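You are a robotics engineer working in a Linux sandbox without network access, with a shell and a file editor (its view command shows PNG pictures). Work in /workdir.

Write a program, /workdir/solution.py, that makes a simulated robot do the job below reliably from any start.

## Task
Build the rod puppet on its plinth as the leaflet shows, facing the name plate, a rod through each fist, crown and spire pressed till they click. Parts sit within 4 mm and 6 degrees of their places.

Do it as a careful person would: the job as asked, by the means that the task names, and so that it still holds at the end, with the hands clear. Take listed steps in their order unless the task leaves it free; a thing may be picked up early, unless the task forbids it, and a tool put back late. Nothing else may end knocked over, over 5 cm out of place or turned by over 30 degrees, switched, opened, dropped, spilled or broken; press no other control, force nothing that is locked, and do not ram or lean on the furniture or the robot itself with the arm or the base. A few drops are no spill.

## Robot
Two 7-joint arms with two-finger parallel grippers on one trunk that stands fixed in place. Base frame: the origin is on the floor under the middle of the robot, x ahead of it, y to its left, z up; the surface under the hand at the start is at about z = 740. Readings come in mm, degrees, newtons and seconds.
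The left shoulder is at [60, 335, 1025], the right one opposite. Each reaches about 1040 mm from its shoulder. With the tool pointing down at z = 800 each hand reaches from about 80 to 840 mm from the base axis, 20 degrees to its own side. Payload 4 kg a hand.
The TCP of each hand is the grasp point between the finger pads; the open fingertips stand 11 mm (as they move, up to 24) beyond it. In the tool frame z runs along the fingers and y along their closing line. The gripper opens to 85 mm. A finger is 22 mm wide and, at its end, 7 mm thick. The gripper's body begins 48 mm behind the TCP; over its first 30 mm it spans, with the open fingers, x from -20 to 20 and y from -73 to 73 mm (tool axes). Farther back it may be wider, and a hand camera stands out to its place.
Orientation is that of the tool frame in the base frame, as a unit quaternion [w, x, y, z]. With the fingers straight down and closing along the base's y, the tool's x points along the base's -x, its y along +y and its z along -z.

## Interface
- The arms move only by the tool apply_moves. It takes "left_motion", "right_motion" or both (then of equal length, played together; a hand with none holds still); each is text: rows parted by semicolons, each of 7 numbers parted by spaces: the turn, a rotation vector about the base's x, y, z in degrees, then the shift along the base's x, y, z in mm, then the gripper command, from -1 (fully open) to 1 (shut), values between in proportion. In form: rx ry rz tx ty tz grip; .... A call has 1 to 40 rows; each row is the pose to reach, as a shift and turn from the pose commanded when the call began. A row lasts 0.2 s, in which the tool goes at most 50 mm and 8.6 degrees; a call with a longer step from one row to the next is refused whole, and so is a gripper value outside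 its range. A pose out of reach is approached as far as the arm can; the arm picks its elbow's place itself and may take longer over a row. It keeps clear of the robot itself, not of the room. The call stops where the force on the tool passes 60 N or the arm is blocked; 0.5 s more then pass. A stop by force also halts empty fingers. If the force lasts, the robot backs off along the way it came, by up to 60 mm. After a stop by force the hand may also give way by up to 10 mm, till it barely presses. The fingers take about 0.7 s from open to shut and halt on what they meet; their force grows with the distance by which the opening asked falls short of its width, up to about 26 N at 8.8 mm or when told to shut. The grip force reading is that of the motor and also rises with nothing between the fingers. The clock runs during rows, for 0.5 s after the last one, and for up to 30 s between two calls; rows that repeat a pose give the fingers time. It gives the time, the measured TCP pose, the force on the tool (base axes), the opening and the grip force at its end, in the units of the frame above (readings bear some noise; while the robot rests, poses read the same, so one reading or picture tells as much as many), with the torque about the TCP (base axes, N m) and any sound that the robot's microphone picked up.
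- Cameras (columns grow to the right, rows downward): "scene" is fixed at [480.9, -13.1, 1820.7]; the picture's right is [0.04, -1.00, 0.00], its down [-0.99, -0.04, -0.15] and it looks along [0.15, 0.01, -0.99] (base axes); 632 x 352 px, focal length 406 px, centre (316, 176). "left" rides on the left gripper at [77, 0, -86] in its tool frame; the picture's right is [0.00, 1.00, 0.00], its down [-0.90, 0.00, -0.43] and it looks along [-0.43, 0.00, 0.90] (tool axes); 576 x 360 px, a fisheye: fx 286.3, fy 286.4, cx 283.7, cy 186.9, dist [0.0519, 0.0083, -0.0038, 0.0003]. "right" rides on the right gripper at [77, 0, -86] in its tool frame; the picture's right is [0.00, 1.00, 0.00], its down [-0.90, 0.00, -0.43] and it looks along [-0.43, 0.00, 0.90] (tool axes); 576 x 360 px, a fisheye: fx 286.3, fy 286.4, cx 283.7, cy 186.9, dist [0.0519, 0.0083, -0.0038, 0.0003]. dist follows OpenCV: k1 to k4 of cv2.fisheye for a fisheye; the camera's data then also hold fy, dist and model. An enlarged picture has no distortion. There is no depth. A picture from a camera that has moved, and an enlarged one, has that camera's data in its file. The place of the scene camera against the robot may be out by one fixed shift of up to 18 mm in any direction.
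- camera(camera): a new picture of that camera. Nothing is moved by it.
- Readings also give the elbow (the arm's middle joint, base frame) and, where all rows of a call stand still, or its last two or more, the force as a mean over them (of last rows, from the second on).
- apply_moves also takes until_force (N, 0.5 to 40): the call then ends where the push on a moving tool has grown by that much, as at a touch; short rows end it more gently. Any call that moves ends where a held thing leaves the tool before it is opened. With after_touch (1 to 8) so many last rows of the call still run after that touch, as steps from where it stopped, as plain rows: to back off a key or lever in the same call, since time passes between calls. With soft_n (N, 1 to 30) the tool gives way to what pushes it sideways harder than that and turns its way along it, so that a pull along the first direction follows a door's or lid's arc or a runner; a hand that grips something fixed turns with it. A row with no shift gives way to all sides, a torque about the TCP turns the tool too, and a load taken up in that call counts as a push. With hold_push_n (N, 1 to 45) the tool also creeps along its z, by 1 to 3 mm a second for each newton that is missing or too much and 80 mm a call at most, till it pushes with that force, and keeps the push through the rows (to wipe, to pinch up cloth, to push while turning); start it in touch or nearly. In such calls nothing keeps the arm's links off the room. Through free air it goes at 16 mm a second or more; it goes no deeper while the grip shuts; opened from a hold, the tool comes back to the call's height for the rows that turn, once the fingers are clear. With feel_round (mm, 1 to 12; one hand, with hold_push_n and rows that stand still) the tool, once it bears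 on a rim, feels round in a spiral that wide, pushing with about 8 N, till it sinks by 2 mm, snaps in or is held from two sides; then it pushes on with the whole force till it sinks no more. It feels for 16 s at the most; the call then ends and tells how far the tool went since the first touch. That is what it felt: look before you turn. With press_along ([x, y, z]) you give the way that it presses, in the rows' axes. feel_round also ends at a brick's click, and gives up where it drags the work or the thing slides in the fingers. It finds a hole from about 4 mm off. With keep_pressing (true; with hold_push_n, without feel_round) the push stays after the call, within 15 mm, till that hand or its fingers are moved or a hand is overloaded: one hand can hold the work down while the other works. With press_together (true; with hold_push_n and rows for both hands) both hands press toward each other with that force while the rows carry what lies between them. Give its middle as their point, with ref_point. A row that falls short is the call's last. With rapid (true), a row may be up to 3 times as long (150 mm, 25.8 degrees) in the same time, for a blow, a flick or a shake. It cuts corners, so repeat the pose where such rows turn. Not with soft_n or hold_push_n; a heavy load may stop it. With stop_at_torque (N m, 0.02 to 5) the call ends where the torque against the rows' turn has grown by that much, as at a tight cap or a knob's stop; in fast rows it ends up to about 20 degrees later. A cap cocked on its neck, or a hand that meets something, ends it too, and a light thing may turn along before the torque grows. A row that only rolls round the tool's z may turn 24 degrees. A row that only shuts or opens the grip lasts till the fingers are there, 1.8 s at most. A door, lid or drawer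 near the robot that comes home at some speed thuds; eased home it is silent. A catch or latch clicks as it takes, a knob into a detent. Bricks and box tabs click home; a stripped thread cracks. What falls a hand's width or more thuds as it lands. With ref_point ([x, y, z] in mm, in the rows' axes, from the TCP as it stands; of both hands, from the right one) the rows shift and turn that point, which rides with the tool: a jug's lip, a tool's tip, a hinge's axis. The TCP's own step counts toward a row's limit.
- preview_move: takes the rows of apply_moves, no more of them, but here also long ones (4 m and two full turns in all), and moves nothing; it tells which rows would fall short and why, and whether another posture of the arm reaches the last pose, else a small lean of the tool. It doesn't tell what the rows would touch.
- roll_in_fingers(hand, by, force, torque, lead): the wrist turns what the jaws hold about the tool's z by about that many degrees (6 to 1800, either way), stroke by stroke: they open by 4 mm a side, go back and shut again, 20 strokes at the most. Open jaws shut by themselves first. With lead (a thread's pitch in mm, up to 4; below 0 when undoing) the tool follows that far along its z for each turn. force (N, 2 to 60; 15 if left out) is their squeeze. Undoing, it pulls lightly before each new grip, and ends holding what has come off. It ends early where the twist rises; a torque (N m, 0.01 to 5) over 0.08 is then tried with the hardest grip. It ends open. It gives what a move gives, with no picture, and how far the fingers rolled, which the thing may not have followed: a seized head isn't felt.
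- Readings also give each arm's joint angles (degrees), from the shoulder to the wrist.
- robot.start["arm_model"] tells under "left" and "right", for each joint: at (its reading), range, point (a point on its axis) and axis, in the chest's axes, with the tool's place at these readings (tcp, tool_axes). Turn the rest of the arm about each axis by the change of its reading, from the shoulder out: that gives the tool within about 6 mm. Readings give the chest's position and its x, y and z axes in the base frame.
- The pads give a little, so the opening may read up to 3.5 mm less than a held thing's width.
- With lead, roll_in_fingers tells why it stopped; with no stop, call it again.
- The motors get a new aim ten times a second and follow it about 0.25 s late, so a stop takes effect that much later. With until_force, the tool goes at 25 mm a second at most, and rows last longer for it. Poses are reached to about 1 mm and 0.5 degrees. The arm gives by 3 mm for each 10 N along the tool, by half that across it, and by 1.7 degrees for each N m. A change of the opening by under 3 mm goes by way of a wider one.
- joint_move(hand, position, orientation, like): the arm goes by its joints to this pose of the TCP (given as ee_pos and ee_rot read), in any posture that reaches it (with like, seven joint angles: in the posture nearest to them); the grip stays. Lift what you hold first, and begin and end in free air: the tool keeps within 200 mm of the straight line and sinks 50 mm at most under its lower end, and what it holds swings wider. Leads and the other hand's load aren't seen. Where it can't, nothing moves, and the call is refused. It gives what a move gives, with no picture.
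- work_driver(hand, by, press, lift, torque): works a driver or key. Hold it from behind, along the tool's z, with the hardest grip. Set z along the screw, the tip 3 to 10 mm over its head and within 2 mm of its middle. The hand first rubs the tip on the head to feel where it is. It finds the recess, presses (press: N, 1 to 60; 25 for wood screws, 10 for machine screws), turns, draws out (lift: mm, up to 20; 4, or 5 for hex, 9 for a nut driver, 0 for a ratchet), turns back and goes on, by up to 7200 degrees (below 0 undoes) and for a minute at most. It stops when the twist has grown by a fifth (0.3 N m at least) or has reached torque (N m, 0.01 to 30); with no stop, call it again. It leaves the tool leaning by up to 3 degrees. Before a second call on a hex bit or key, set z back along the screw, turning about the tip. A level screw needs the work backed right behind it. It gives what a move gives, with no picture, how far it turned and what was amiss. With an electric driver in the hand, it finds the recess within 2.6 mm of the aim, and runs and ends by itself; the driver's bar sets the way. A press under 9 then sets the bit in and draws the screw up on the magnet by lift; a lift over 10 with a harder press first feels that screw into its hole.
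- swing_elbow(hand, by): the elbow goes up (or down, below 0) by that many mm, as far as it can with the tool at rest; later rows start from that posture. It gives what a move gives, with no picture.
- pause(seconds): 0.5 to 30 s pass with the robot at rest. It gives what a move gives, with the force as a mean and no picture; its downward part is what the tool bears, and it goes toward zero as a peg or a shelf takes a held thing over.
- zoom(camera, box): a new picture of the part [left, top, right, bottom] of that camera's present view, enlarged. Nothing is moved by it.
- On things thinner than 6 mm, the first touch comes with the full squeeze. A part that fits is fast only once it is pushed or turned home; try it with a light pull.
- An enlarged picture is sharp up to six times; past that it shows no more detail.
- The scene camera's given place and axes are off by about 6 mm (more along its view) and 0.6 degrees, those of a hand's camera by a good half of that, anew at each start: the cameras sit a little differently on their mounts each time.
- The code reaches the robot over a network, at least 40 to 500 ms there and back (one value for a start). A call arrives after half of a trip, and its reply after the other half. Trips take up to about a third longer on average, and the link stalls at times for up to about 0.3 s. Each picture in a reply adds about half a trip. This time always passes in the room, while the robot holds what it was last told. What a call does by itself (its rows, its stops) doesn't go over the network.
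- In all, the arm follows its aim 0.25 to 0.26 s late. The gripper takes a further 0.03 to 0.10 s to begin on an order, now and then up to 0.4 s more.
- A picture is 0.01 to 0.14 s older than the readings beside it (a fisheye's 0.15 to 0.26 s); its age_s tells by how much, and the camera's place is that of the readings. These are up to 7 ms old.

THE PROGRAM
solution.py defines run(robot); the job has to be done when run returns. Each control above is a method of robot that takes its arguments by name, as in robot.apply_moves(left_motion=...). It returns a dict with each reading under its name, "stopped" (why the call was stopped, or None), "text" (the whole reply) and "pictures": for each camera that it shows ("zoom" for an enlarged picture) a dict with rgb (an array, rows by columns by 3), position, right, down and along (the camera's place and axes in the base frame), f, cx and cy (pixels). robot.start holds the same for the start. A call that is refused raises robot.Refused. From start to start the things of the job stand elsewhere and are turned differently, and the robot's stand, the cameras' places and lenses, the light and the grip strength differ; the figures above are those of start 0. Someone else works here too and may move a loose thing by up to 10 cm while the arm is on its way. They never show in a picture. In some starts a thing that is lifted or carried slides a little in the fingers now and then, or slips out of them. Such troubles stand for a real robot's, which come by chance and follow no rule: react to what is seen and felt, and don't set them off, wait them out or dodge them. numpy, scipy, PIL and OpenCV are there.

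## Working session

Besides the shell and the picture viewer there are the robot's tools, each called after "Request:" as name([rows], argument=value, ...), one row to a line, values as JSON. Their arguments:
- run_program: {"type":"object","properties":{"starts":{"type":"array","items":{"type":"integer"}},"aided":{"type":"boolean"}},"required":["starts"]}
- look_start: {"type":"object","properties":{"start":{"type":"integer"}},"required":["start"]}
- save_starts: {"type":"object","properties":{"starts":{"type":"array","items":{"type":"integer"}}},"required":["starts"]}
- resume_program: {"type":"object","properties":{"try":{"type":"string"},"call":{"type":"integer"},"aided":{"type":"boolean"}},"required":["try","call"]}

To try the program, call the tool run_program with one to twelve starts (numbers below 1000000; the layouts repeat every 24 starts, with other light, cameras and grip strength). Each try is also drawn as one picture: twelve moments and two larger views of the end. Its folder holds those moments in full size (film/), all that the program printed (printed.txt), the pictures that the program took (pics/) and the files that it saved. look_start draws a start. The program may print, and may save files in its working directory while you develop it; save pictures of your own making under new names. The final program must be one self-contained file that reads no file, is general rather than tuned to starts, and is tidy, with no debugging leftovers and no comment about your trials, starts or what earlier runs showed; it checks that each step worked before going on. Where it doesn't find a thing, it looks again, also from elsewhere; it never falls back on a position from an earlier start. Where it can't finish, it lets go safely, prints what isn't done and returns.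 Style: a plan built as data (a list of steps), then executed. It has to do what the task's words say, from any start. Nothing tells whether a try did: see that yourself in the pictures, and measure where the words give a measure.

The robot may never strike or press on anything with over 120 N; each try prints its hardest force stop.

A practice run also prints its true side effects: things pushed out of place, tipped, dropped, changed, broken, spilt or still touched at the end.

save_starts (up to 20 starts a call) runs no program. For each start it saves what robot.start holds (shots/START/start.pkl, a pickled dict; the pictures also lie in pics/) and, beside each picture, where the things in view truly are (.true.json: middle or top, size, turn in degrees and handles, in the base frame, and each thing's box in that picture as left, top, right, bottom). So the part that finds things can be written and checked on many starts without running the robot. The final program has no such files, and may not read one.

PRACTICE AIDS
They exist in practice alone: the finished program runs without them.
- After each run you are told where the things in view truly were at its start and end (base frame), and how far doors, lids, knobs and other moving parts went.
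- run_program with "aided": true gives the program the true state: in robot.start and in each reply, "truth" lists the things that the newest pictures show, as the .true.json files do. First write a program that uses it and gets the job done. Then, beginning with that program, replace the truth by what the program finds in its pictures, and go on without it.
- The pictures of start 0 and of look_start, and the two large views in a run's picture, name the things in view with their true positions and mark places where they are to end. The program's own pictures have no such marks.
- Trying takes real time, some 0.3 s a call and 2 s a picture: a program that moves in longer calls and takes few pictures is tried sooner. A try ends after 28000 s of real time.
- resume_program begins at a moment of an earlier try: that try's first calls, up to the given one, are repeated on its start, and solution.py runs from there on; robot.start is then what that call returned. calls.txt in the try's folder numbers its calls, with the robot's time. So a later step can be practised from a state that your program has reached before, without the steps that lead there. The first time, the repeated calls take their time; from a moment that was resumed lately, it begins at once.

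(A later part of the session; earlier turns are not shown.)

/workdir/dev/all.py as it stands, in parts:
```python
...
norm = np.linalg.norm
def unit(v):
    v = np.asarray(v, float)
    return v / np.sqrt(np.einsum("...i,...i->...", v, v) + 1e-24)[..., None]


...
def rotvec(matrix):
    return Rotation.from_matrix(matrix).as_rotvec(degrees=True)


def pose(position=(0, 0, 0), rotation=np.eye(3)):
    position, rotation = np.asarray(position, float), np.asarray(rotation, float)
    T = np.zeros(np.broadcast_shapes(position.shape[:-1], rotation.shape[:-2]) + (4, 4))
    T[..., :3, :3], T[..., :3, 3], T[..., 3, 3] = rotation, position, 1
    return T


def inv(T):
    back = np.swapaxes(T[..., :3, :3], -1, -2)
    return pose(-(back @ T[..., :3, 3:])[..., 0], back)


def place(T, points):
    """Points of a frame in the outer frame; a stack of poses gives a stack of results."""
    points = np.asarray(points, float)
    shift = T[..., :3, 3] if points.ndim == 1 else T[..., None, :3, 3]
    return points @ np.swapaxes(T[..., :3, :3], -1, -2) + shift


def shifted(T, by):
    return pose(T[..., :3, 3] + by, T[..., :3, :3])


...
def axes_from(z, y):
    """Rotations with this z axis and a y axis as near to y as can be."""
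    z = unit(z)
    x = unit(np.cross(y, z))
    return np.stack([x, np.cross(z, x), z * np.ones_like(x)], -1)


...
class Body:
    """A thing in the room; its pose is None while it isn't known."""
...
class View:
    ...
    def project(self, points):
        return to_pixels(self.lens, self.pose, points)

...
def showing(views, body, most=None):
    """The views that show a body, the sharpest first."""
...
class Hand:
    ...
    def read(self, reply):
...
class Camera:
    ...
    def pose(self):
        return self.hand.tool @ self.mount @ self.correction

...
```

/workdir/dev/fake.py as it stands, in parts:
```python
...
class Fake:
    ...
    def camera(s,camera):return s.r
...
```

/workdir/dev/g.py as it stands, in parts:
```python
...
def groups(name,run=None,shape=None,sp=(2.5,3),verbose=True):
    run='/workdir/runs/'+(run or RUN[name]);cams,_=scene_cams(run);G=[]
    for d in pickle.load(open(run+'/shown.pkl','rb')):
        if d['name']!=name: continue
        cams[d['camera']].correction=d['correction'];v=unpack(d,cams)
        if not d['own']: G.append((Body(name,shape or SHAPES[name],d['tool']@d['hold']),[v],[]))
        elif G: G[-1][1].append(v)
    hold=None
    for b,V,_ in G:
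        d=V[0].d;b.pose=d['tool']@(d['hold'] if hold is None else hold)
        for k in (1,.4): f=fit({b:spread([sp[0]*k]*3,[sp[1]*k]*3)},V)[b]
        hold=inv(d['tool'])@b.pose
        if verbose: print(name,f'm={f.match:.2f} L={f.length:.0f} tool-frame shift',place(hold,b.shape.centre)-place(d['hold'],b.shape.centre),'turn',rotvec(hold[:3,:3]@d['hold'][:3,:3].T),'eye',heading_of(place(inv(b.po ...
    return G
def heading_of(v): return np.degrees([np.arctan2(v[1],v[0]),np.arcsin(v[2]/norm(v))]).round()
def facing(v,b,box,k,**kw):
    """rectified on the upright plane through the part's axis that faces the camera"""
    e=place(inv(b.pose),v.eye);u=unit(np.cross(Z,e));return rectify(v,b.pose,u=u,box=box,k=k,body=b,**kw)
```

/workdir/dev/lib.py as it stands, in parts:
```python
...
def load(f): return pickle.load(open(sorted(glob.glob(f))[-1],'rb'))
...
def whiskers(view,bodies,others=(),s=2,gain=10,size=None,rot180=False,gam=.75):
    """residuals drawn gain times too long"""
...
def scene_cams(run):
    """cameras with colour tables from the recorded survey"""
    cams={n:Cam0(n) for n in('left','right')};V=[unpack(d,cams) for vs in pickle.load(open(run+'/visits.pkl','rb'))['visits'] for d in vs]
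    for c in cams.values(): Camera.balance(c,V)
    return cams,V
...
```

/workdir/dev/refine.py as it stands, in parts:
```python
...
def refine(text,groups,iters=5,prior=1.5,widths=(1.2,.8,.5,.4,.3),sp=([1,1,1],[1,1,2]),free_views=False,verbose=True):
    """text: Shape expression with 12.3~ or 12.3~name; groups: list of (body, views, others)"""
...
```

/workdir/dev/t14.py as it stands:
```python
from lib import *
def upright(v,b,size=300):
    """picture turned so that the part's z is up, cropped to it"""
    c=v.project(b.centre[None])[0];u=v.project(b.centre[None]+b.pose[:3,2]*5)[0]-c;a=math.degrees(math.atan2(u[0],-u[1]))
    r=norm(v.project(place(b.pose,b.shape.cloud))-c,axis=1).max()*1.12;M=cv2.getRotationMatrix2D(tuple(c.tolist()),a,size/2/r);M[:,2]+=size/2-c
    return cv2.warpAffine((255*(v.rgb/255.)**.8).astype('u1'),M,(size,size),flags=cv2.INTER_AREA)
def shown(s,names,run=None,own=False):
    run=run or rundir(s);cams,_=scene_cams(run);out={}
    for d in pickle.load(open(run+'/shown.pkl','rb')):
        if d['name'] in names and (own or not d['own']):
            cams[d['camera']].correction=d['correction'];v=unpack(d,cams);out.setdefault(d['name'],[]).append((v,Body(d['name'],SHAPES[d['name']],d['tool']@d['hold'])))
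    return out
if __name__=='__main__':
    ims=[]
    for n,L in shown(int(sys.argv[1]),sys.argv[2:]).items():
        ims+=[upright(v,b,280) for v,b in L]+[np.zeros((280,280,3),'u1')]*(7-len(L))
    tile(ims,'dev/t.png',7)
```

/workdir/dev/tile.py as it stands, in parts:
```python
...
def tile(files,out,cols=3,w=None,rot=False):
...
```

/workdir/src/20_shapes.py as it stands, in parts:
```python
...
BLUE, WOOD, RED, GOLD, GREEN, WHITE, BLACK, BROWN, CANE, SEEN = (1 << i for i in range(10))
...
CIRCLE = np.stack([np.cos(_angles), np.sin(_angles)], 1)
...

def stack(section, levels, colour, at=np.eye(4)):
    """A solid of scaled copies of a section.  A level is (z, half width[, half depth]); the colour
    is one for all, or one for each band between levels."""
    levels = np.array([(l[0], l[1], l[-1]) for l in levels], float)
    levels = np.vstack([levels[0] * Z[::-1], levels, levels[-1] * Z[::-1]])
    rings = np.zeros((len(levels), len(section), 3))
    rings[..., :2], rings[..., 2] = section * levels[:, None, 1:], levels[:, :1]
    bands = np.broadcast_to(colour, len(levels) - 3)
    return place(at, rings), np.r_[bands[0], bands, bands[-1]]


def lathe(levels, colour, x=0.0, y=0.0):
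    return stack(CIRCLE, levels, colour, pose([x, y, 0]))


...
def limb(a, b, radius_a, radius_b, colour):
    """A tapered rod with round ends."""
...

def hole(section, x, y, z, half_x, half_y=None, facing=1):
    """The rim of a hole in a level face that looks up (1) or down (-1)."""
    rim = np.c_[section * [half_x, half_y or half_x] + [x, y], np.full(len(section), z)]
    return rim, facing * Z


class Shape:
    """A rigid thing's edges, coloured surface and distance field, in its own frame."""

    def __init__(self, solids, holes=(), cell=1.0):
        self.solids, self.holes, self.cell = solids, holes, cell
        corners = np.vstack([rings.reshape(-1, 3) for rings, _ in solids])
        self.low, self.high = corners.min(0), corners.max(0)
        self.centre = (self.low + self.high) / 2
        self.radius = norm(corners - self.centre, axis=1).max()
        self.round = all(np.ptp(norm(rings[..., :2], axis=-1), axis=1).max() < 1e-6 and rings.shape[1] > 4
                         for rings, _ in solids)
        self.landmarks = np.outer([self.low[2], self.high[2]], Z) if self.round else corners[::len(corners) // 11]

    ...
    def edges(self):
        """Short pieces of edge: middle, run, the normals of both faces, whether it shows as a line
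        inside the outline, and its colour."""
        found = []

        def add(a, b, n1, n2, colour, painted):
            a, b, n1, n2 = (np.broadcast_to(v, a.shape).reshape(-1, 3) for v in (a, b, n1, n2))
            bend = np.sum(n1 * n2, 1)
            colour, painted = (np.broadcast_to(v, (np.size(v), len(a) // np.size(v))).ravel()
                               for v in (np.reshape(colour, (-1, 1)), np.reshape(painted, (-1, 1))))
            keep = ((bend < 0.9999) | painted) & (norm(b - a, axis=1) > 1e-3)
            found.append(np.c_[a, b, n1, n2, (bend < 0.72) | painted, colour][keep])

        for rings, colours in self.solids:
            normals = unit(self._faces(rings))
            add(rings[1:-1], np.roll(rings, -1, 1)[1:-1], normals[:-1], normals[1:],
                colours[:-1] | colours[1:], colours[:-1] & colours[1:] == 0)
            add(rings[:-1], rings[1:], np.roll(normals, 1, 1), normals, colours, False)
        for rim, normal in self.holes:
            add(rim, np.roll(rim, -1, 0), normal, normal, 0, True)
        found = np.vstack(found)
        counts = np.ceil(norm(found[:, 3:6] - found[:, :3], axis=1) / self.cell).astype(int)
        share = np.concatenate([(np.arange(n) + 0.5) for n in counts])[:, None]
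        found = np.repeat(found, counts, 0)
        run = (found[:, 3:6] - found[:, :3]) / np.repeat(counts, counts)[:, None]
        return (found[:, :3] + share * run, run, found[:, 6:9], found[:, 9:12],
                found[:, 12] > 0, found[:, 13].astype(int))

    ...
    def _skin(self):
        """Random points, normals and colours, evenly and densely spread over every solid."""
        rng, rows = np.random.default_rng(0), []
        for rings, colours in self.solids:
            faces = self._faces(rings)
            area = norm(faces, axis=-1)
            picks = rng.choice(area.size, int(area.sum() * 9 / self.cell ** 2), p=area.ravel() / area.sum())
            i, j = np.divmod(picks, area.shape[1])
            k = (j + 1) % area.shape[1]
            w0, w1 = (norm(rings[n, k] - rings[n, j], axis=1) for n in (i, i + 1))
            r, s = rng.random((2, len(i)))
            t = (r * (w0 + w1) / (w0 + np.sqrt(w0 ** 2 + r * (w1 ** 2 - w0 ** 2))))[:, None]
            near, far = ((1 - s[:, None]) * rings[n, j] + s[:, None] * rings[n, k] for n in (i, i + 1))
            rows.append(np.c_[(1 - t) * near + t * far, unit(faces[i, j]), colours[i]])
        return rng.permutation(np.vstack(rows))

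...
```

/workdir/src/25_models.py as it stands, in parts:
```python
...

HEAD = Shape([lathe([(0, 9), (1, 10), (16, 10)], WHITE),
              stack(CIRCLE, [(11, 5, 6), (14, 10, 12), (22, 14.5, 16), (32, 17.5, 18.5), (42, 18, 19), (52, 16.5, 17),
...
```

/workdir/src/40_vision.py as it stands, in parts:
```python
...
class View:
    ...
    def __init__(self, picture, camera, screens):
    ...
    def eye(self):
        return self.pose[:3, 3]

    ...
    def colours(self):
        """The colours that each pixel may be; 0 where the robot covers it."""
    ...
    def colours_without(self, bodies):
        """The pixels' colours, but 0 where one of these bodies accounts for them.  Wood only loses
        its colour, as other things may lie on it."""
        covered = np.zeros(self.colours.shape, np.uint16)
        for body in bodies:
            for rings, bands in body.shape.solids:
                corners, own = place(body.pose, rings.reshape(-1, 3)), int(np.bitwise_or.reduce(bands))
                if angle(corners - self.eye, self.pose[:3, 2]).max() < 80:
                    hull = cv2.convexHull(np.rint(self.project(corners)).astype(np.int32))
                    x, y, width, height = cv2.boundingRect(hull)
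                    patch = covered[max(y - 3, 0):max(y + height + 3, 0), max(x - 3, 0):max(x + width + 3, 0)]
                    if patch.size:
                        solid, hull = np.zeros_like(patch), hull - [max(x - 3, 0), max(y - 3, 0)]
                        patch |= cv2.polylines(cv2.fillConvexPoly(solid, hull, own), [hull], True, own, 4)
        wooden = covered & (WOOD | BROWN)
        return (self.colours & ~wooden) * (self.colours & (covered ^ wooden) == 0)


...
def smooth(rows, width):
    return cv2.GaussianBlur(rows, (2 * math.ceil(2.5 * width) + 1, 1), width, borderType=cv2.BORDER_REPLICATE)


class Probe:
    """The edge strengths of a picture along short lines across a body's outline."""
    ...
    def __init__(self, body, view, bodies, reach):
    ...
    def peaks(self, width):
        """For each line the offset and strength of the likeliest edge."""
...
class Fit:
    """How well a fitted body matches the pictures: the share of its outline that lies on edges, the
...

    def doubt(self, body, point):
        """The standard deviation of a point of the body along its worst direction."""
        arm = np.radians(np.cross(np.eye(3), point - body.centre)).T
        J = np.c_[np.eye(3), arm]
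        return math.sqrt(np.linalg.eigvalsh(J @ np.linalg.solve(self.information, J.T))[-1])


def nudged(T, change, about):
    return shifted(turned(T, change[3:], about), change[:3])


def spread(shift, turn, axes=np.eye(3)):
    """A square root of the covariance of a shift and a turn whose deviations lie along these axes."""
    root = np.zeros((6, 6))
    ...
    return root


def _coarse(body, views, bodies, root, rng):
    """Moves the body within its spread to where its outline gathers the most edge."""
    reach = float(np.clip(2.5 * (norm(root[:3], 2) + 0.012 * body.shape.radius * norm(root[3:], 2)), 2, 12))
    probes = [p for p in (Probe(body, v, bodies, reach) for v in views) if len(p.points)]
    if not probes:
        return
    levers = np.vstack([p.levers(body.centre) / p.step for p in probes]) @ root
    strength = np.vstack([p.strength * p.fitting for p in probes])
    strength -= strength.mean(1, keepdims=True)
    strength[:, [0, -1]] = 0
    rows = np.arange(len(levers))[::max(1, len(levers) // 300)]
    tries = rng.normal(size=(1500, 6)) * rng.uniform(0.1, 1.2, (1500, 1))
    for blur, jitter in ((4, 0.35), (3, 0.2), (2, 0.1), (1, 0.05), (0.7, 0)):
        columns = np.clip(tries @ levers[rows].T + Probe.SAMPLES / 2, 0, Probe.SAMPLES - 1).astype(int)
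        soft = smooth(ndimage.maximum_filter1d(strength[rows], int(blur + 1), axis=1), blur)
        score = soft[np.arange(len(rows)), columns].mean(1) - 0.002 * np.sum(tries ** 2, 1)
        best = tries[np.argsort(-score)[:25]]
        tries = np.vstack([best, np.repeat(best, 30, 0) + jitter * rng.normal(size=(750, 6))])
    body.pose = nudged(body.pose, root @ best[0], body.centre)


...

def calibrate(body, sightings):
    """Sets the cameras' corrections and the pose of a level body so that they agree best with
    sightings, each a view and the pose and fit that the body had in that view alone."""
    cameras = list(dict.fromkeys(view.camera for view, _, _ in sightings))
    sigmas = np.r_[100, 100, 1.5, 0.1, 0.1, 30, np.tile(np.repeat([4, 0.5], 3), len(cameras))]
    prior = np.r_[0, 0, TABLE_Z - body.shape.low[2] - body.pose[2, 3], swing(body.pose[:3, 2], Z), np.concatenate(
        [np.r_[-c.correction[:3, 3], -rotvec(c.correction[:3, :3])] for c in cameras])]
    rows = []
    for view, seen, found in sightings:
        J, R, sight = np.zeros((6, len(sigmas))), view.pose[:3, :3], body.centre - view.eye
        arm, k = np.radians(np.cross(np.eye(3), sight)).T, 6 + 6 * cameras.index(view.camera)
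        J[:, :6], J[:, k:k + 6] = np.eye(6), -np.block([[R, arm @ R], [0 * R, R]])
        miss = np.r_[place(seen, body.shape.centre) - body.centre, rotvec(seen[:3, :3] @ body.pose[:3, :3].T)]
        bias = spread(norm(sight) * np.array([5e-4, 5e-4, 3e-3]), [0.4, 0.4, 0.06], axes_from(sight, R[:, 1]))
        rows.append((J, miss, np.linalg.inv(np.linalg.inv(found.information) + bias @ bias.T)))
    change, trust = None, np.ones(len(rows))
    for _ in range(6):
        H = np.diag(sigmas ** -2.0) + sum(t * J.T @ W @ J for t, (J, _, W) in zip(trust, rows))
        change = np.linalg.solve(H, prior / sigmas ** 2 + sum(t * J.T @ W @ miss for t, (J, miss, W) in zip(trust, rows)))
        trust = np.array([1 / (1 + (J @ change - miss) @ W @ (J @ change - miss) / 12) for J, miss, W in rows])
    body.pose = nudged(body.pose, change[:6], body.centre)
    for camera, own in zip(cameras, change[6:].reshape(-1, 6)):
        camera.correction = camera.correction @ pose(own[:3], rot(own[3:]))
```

```bash
cd /workdir; python3 - <<'E'
p='src/20_shapes.py';s=open(p).read()
a=s.index('def stack(');b=s.index('def lathe(')
s=s[:a]+'''def stack(section, levels, colour, at=np.eye(4)):
    """A solid of scaled copies of a section.  A level is (z, half width[, half depth[, y]]).  The colour
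    is one for all, one for each band between levels, or a function of x, y and z."""
    levels = np.array([(*level, level[-1], 0)[:4] if len(level) == 2 else (*level, 0)[:4] for level in levels], float)
    levels = np.vstack([levels[0] * [1, 0, 0, 1], levels, levels[-1] * [1, 0, 0, 1]])
    rings = levels[:, None, :1] * Z + levels[:, None, 3:] * Y + (section * levels[:, None, 1:3]) @ [X, Y]
    if callable(colour):
        return place(at, rings), colour(*np.moveaxis(rings[:-1] + rings[1:], -1, 0) / 2)
    bands = np.pad(np.broadcast_to(colour, len(levels) - 3), 1, "edge")
    return place(at, rings), np.repeat(bands[:, None], len(section), 1)


'''+s[b:]
a=s.index('def hole(');b=s.index('class Shape:')
s=s[:a]+'''def hole(section, x, y, z, half_x, half_y=None, facing=1):
    """The rim of a hole in a level face that looks up (1) or down (-1)."""
    rim = np.c_[section * [half_x, half_y or half_x] + [x, y], np.full(len(section), z)]
    return np.vstack([rim, rim[:1]]), np.tile(facing * Z, (len(rim), 1))


def paint(solid, spots):
    """A painted line on an upright solid of round section, through spots given as (degrees from its front, z)."""
    rings = solid[0][1:-1]
    spots = np.vstack([np.linspace(a, b, 4, endpoint=False) for a, b in zip(spots, spots[1:])] + [spots[-1]])
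    cells = [np.interp(spots[:, 1], rings[:, 0, 2], np.arange(len(rings))), (spots[:, 0] - 90) / 7.5]
    line = np.stack([ndimage.map_coordinates(rings[..., k], cells, order=1, mode="grid-wrap") for k in range(3)], 1)
    return line, unit(line[1:] * [1, 1, 0])


'''+s[b:]
s=s.replace('''    def __init__(self, solids, holes=(), cell=1.0):
        self.solids, self.holes, self.cell = solids, holes, cell''','''    def __init__(self, solids, lines=(), cell=1.0):
        self.solids, self.lines, self.cell = solids, lines, cell''')
s=s.replace('''            a, b, n1, n2 = (np.broadcast_to(v, a.shape).reshape(-1, 3) for v in (a, b, n1, n2))
            bend = np.sum(n1 * n2, 1)
            colour, painted = (np.broadcast_to(v, (np.size(v), len(a) // np.size(v))).ravel()
                               for v in (np.reshape(colour, (-1, 1)), np.reshape(painted, (-1, 1))))
''','''            colour, painted = (np.broadcast_to(v, a.shape[:-1]).ravel() for v in (colour, painted))
            a, b, n1, n2 = (v.reshape(-1, 3) for v in (a, b, n1, n2))
            bend = np.sum(n1 * n2, 1)
''')
s=s.replace('''        for rim, normal in self.holes:
            add(rim, np.roll(rim, -1, 0), normal, normal, 0, True)''','''        for line, normals in self.lines:
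            add(line[:-1], line[1:], normals, normals, 0, True)''')
s=s.replace("unit(faces[i, j]), colours[i]])","unit(faces[i, j]), colours[i, j]])")
open(p,'w').write(s)

p='src/40_vision.py';s=open(p).read()
s=s.replace('''for rings, bands in body.shape.solids:
                corners, own = place(body.pose, rings.reshape(-1, 3)), int(np.bitwise_or.reduce(bands))''','''for rings, colours in body.shape.solids:
                corners, own = place(body.pose, rings.reshape(-1, 3)), int(np.bitwise_or.reduce(colours, None))''')
a=s.index('    def doubt(self');b=s.index('def nudged')
s=s[:a].rstrip()+'\n\n\n'+s[b:]
a=s.index('def _coarse(');b=s.index('def calibrate(')
s=s[:a]+'''def _coarse(bodies, views, everything, root, rng):
    """The shift and turn within a spread by which the bodies' outlines gather the most edge."""
    reach = float(np.clip(2.5 * (norm(root[:3], 2) + 0.012 * bodies[0].shape.radius * norm(root[3:], 2)), 2, 12))
    probes = [p for body in bodies for view in views if len((p := Probe(body, view, everything, reach)).points)]
    if not probes:
        return np.zeros(6)
    levers = np.vstack([p.levers(bodies[0].centre) / p.step for p in probes]) @ root
    strength = np.vstack([p.strength * p.fitting for p in probes])
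    strength -= strength.mean(1, keepdims=True)
    strength[:, [0, -1]] = 0
    rows = np.arange(len(levers))[::max(1, len(levers) // 300)]
    tries = rng.normal(size=(1500, 6)) * rng.uniform(0.1, 1.2, (1500, 1))
    for blur, jitter in ((4, 0.35), (3, 0.2), (2, 0.1), (1, 0.05), (0.7, 0)):
        columns = np.clip(tries @ levers[rows].T + Probe.SAMPLES / 2, 0, Probe.SAMPLES - 1).astype(int)
        soft = smooth(ndimage.maximum_filter1d(strength[rows], int(blur + 1), axis=1), blur)
        score = soft[np.arange(len(rows)), columns].mean(1) - 0.002 * np.sum(tries ** 2, 1)
        best = tries[np.argsort(-score)[:25]]
        tries = np.vstack([best, np.repeat(best, 30, 0) + jitter * rng.normal(size=(750, 6))])
    return root @ best[0]


def fit(spreads, views, others=(), play=0.5):
    """Fits the poses of bodies, each within its spread, to the edges in the views.  Every camera may
    be out of place by about the play, so that bodies seen together are placed truly against each other."""
    bodies = list(spreads)
    everything = bodies + [b for b in others if b not in spreads]
    rng = np.random.default_rng(0)
    movers = bodies + list(views)
    pivots = [b.shape.centre for b in bodies] + [np.zeros(3)] * len(views)
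    roots = [*spreads.values()] + [spread(play, 0.14 * play)] * len(views)
    starts, blocks = [m.pose for m in movers], np.arange(6 * len(movers)).reshape(-1, 6)
    for share in (1, 0.35):
        for body in bodies:
            body.pose = nudged(body.pose, _coarse([body], views, everything, spreads[body] * share, rng), body.centre)
        for view in views if play > 1 else ():
            root = spread([play, play, 0], 0, axes_from(bodies[0].centre - view.eye, view.pose[:3, 1]))
            view.pose = shifted(view.pose, -_coarse(bodies, [view], everything, root * share, rng)[:3])
    for width in (1.0, 0.6, 0.4, 0.3):
        H, g, tally = np.zeros((blocks.size,) * 2), np.zeros(blocks.size), np.zeros((len(bodies), 2))
        for mover, pivot, root, start, own in zip(movers, pivots, roots, starts, blocks):
            drift = np.r_[place(mover.pose, pivot) - place(start, pivot), rotvec(mover.pose[:3, :3] @ start[:3, :3].T)]
            H[np.ix_(own, own)] = np.linalg.inv(root @ root.T)
            g[own] = -H[np.ix_(own, own)] @ drift
        for (i, body), (k, view) in itertools.product(enumerate(bodies), enumerate(views, len(bodies))):
            probe = Probe(body, view, everything, 3 * width)
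            if len(probe.points):
                tolerance = max(width, 1.5 * probe.blur)
                offset, trust = probe.peaks(tolerance)
                J = np.zeros((len(offset), len(g)))
                J[:, blocks[i]], J[:, blocks[k]] = probe.levers(body.centre), -probe.levers(view.eye)
                weight = trust / (1 + (offset / tolerance) ** 2) ** 2 * probe.piece / 6 / probe.blur ** 2
                H += J.T @ (J * weight[:, None])
                g += J.T @ (offset * weight)
                tally[i] += probe.piece * np.array([np.sum(trust * (abs(offset) < 0.3 + 1.5 * probe.blur)), len(trust)])
        for mover, pivot, change in zip(movers, pivots, np.linalg.solve(H, g).reshape(-1, 6)):
            mover.pose = nudged(mover.pose, change, place(mover.pose, pivot))
    for view, start in zip(views, starts[len(bodies):]):
        view.fitted, view.pose = view.pose, start
    return {body: Fit(on_edges / max(length, 1e-9), length, H[np.ix_(own, own)])
            for body, (on_edges, length), own in zip(bodies, tally, blocks)}


'''+s[b:]
open(p,'w').write(s)

p='src/25_models.py';s=open(p).read()
a=s.index('HEAD = Shape(');b=s.index('SPIRE = ')
s=s[:a]+'''def _hair(x, y, z):
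    beyond = np.degrees(np.arctan2(abs(x), -y)) - np.interp(z, [13, 15, 22, 28, 38, 45, 50, 52], [220, 135, 95, 82, 72, 55, 20, -40])
    return np.where(beyond > -8, BLACK, 0) | np.where((beyond < 8) | (z > 56.5), WHITE, 0)


_skull = stack(CIRCLE, [(0, 9.3), (0.7, 10), (11, 10), (14, 10.5, 11.5, -1), (17, 12, 15, -2), (21, 14, 19.5, 0), (27, 16, 21, 2),
                        (34, 17.5, 20.5, 2), (41, 18, 20, 1.5), (48, 17.3, 18.5, 1), (53, 16, 17, 0.5), (57, 14.3, 15, 0)], _hair)
HEAD = Shape([_skull,
              limb([0, -16, 37], [0, -24.5, 27], 2.5, 2.3, WHITE),
              limb([16.5, 3, 33], [16.5, 3, 26], 3, 3, BLACK | GOLD),
              limb([-16.5, 3, 33], [-16.5, 3, 26], 3, 3, BLACK | GOLD),
              lathe([(56, 4.3), (64, 4.3), (66, 3)], WOOD)],
             [hole(CIRCLE, 0, 0, 0, 5.6, facing=-1)])

CROWN = Shape([lathe([(0, 19), (1.5, 21), (7, 21), (9, 19), (16, 19.6), (22, 18.2), (27, 14), (30, 8)],
                     [GOLD] + [GOLD | RED] * 5 + [GOLD]),
               lathe([(29, 3.5), (37, 3.5), (39, 2.3)], WOOD)],
              [hole(CIRCLE, 0, 0, 0, 4.8, facing=-1)])

'''+s[b:]
open(p,'w').write(s)
p='dev/g.py';s=open(p).read()
s=s.replace("spread([sp[0]*k]*3,[sp[1]*k]*3)},V)[b]","spread([sp[0]*k]*3,[sp[1]*k]*3)},V,play=1.5)[b]\n        sl=[(v.fitted[:3,3]-v.pose[:3,3]+np.radians(np.cross(rotvec(v.fitted[:3,:3]@v.pose[:3,:3].T),b.centre-v.eye)))@v.pose[:3,:3] for v in V]\n        for v in V: v.pose=v.fitted")
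s=s.replace("-b.shape.centre))\n    return G","-b.shape.centre),'slack',*np.round(sl,1))\n    return G")
open(p,'w').write(s)
E
cat > dev/t.py <<'E'
from g import *
G=groups('crown')
refine('''Shape([lathe([(0, 19~), (1.5~, 21~r), (7~, 21~r), (9~, 19~), (16, 19.6~), (22, 18.2~), (27, 14~), (30~t, 8~)],
                     [GOLD] + [GOLD | RED] * 5 + [GOLD]),
               lathe([(29, 3.5~p), (37~, 3.5~p), (39~, 2.3~)], WOOD)],
              [hole(CIRCLE, 0, 0, 0, 4.8~, facing=-1)])''',G,free_views=True,verbose=False)
ims=[whiskers(v,[b],(),2,size=380,gain=5) for k in (0,1) for b,V,_ in G for v in V[k:k+1]];tile(ims,'dev/t.png',5)
E
python3 dev/t.py
```

```text
crown m=0.70 L=488 tool-frame shift [-0.33 -1.13  1.51] turn [ 2.22  2.17 -0.52] eye [-90.   5.] slack [ 0.9  0.2 -1.4] [ 0.8 -1.2 -0.6]
crown m=0.75 L=454 tool-frame shift [ 0.16 -1.59  1.68] turn [-0.88  2.04 -0.48] eye [2. 9.] slack [ 0.5 -0.6 -0.1] [ 0.1 -0.4 -0.4]
crown m=0.79 L=487 tool-frame shift [-0.19 -2.08  2.92] turn [-0.2   2.18  0.49] eye [77. -0.] slack [ 0.5  0.6 -0.2] [0.3 0.1 0.5]
crown m=0.74 L=502 tool-frame shift [-1.58 -1.06  3.35] turn [-0.57  1.63  0.88] eye [-46. -44.] slack [ 1.6 -0.3  0.5] [ 1.4  0.4 -0.8]
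crown m=0.76 L=491 tool-frame shift [-0.9  -2.39  2.53] turn [-0.1   1.87  2.51] eye [-178.  -16.] slack [ 0.4  0.3 -0.9] [ 0.9  1.  -0.2]
Shape([lathe([(0, 18.4), (1.5, 21), (6.9, 21), (9.3, 19), (16, 19.4), (22, 18), (27, 13.5), (30.1, 8.6)],
                     [GOLD] + [GOLD | RED] * 5 + [GOLD]),
               lathe([(29, 3.5), (36.7, 3.5), (38.5, 2.3)], WOOD)],
              [hole(CIRCLE, 0, 0, 0, 4.8, facing=-1)])
  unsure: [(11, np.float64(8.6), np.float64(0.6))] size [42.  42.  38.5]
```

View /workdir/dev/t.png

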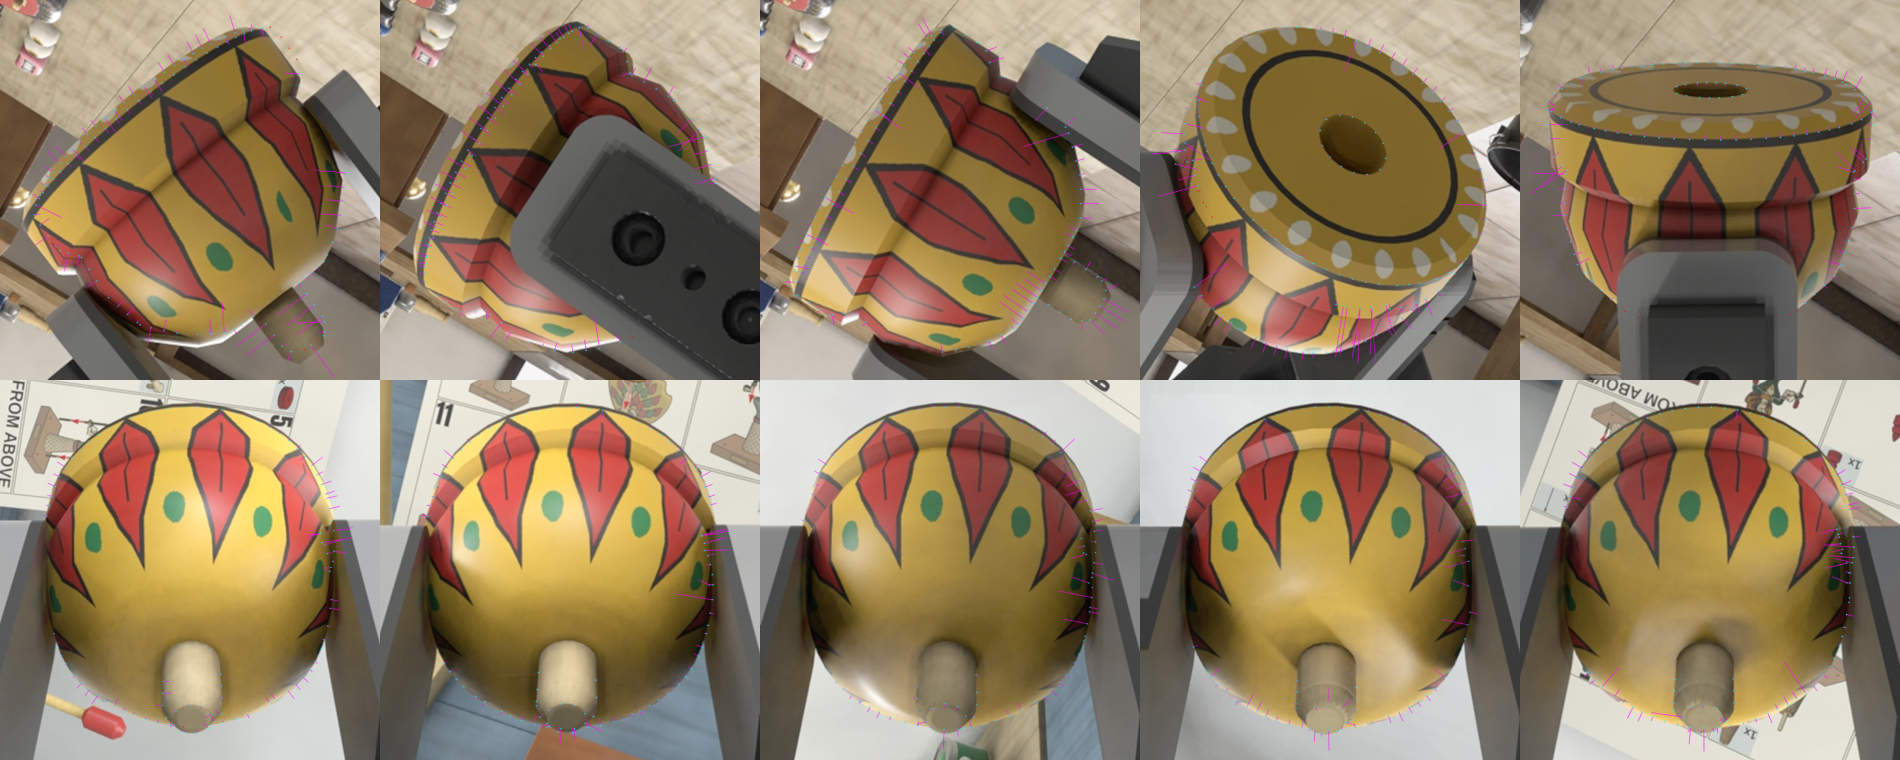

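```bash
cd /workdir; python3 - <<'E'
p='src/25_models.py';s=open(p).read()
s=s.replace("[(0, 19), (1.5, 21), (7, 21), (9, 19), (16, 19.6), (22, 18.2), (27, 14), (30, 8)]","[(0, 18.5), (1.5, 21), (7, 21), (9.2, 19), (16, 19.4), (22, 18), (27, 13.5), (30, 8.5)]")
open(p,'w').write(s)
E
cat >> dev/g.py <<'E'
def on_table(name,runs,most=4):
    """groups of the part as it stood in recorded surveys"""
    G=[]
    for run in runs:
        run='/workdir/runs/'+run;cams,V=scene_cams(run);d=pickle.load(open(run+'/scene.pkl','rb'))
        for n,c in cams.items(): c.correction=d['cams'][n]
        for v in V: v.pose=v.given@v.camera.correction
        B={n:Body(n,SHAPES[n],T) for n,T in d['poses'].items() if T is not None};b=B[name];O=[o for o in B.values() if o is not b and norm(o.centre-b.centre)<200]
        W=showing(V,b,most);fit({b:spread([1.5]*3,[1,1,4])},W,O);G.append((b,W,O))
    return G
E
cat > dev/t.py <<'E'
from g import *
G=groups('head',sp=(2.5,5));G2=on_table('head',['015_start5','015_start9','014_start9'])
S,_=refine('''Shape([stack(CIRCLE, [(0, 9.3~), (0.7, 10~n), (11, 10~n), (14, 10.5~, 11.5~, -1~), (17, 12~, 15~, -2~), (21, 14~, 19.5~, 0~), (27, 16~, 21~, 2~),
                        (34, 17.5~, 20.5~, 2~), (41, 18~, 20~, 1.5~), (48, 17.3~, 18.5~, 1~), (53, 16~, 17~, 0.5~), (57~, 14.3~, 15~, 0~)], _hair),
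              limb([0, -16~, 37], [0, -24.5~, 27~], 2.5~, 2.3~, WHITE),
              limb([16.5~e, 3~f, 33~g], [16.5~e, 3~f, 26~h], 3, 3, BLACK | GOLD),
              limb([-(16.5~e), 3~f, 33~g], [-(16.5~e), 3~f, 26~h], 3, 3, BLACK | GOLD),
              lathe([(56, 4.3~p), (64~, 4.3~p), (66, 3~)], WOOD)],
             [hole(CIRCLE, 0, 0, 0, 5.6~, facing=-1)])''',G+G2,free_views=True,verbose=False,iters=7,widths=(1.6,1.3,1,.8,.6,.5,.4),sp=([1,1,1],[2,2,3]))
ims=[facing(V[0],b,(-30,30,-6,72),5,grid=10) for b,V,_ in G]
tile(ims,'dev/t.png',6)
E
python3 dev/t.py | cut -c1-250
```

```text
head m=0.65 L=487 tool-frame shift [ 0.8  -0.85 -2.01] turn [-3.69 -0.31 -1.16] eye [-93.   0.] slack [0.  0.6 0. ] [ 0.2 -0.2  0.9]
head m=0.58 L=439 tool-frame shift [ 1.98 -1.81 -4.14] turn [-12.05  -2.44   0.44] eye [-6. 21.] slack [ 0.3 -0.   0.2] [-0.2  0.   0.4]
head m=0.52 L=472 tool-frame shift [-0.55 -0.19 -2.75] turn [-13.32   0.54   0.89] eye [90. 12.] slack [ 1.6 -1.6  0.3] [ 1.1  0.9 -0.1]
head m=0.59 L=529 tool-frame shift [ 1.09  0.76 -1.45] turn [-12.83   0.32   0.55] eye [-39. -43.] slack [-0.5 -0.9 -0.7] [ 0.7  0.8 -0.4]
head m=0.44 L=535 tool-frame shift [-0.81  0.51 -0.17] turn [-16.94  -0.32  -0.09] eye [109. -65.] slack [-0.1 -0.4  0.8] [ 0.1 -0.  -0.2]
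head m=0.65 L=518 tool-frame shift [ 0.39  0.25 -2.17] turn [-16.23  -1.67 -10.66] eye [162. -28.] slack [ 0.8 -0.5  0.3] [0.8 0.  0.2]
Shape([stack(CIRCLE, [(0, 9.8), (0.7, 9.9), (11, 9.9), (14, 10.1, 12.2, -1.8), (17, 11, 13.9, -2.9), (21, 13.2, 18.2, -1.3), (27, 16, 20.3, 0.6),
                        (34, 18, 20.1, 2.2), (41, 18, 19.9, 0.9), (48, 18.1, 18.9, 0.5), (53, 16.2, 17.5, 0.3), (55.7, 14.8, 16, 0.1)], _hair),
              limb([0, -18.2, 37], [0, -25, 27.2], 1.9, 2.5, WHITE),
              limb([16.6, 3.3, 33.3], [16.6, 3.3, 26.8], 3, 3, BLACK | GOLD),
              limb([-(16.6), 3.3, 33.3], [-(16.6), 3.3, 26.8], 3, 3, BLACK | GOLD),
              lathe([(56, 4.5), (63.9, 4.5), (66, 3.2)], WOOD)],
             [hole(CIRCLE, 0, 0, 0, 5.3, facing=-1)])
  unsure: [('g', np.float64(33.3), np.float64(0.6))] size [39.2  49.79 66.  ]
```

View /workdir/dev/t.png

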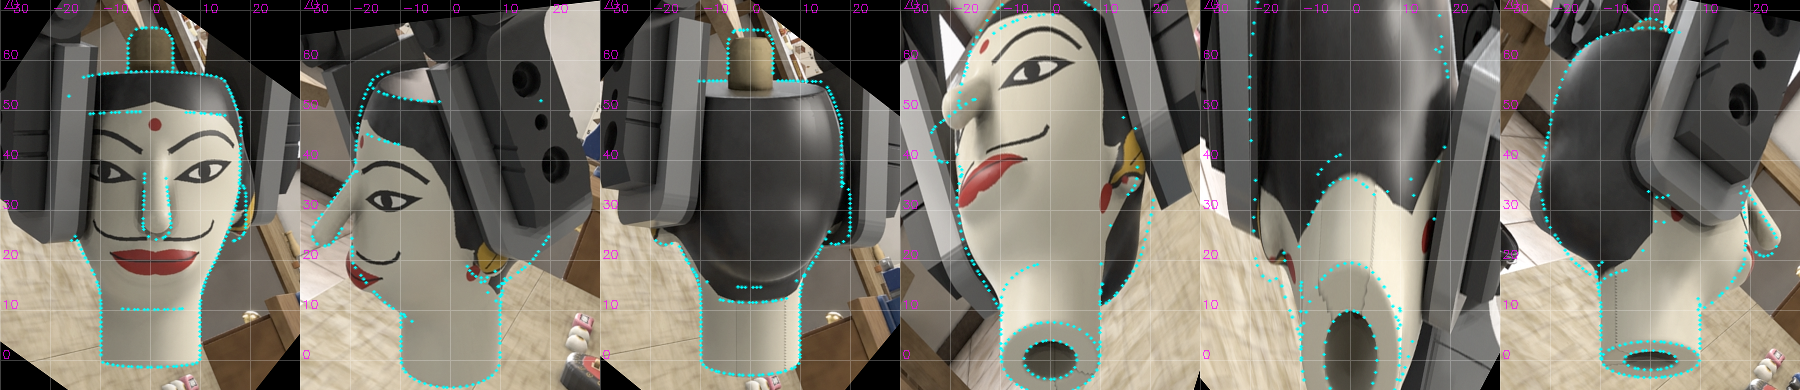

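```bash
cd /workdir; python3 - <<'E'
p='src/25_models.py';s=open(p).read()
a=s.index('_skull = ');b=s.index('CROWN = ')
s=s[:a]+'''_skull = stack(CIRCLE, [(0, 9.7), (0.5, 10), (11, 10), (14, 10.2, 12.2, -1.8), (17, 11.1, 14.4, -3), (21, 13.2, 18.4, -1.5),
                        (27, 16, 20.3, 0.8), (34, 17.8, 20.2, 2), (41, 18.2, 19.9, 1), (48, 17.8, 18.9, 0.5),
                        (53, 16.3, 17.5, 0.3), (56, 14.8, 16, 0.1)], _hair)
HEAD = Shape([_skull,
              limb([0, -17.8, 37], [0, -24.9, 27.2], 2, 2.4, WHITE),
              *(limb([x, 3.3, 33], [x, 3.3, 26.8], 3, 3, BLACK | GOLD) for x in (-16.6, 16.6)),
              lathe([(55, 4.5), (64, 4.5), (66, 3.2)], WOOD)],
             [hole(CIRCLE, 0, 0, 0, 5.3, facing=-1)])

'''+s[b:]
open(p,'w').write(s)
p='src/20_shapes.py';s=open(p).read()
s=s.replace("colours[:-1] & colours[1:] == 0)","(colours[:-1] & colours[1:] == 0).all(1, keepdims=True))")
open(p,'w').write(s)
E
cat > dev/t.py <<'E'
from g import *
import lib
G=groups('head',sp=(2.5,5),verbose=False);k=6;ims=[]
rings=lib._skull[0][1:-1]
for i,a0,a1 in ((0,-70,70),(1,0,130),(3,-10,130),(5,-180,-40)):
    b,V,_=G[i];A,H=np.meshgrid(np.arange(a0,a1,1/3.),np.arange(56,8,-1/8))
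    cells=[np.interp(H,rings[:,0,2],np.arange(len(rings))),(A-90)/7.5]
    P=np.stack([ndimage.map_coordinates(rings[...,k],cells,order=1,mode='grid-wrap') for k in range(3)],-1)
    im=cv2.remap(V[0].rgb,V[0].project(place(b.pose,P.reshape(-1,3))).reshape(*A.shape,2).astype('f4'),None,cv2.INTER_CUBIC);g=im.copy()
    for x in range(-180,180,20): cv2.line(g,(int((x-a0)*3),0),(int((x-a0)*3),999),(0,255,255));cv2.putText(im,str(x),(int((x-a0)*3)+2,12),0,.4,(255,0,255))
    for z in range(10,56,5): cv2.line(g,(0,(56-z)*8),(999,(56-z)*8),(0,255,255));cv2.putText(im,str(z),(2,(56-z)*8-2),0,.4,(255,0,255))
    ims.append(cv2.addWeighted(im,.7,g,.3,0))
cv2.imwrite('dev/t.png',np.hstack(ims)[...,::-1])
E
python3 dev/t.py; python3 dev/t14.py 19 torso skirt "left hand rod" >/dev/null 2>&1; python3 - <<'E'
import sys;sys.path.insert(0,'/workdir/dev')
exec(open('/workdir/dev/t.py').read())
from t14 import shown
L=shown(9,['belt','collar'],'/workdir/runs/014_start9');M=shown(19,['torso','skirt','left hand rod','centre rod'],'/workdir/runs/014_start19')
ims=[upright(v,b,250) for v,b in L['belt'][:1]+L['belt'][3:4]+L['collar'][:1]+L['collar'][3:4]+L['collar'][5:6]+M['skirt'][:1]+M['skirt'][3:4]+M['torso'][:7]]
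tile(ims,'/workdir/dev/t2.png',7)
E
```

```text
(no output)
```

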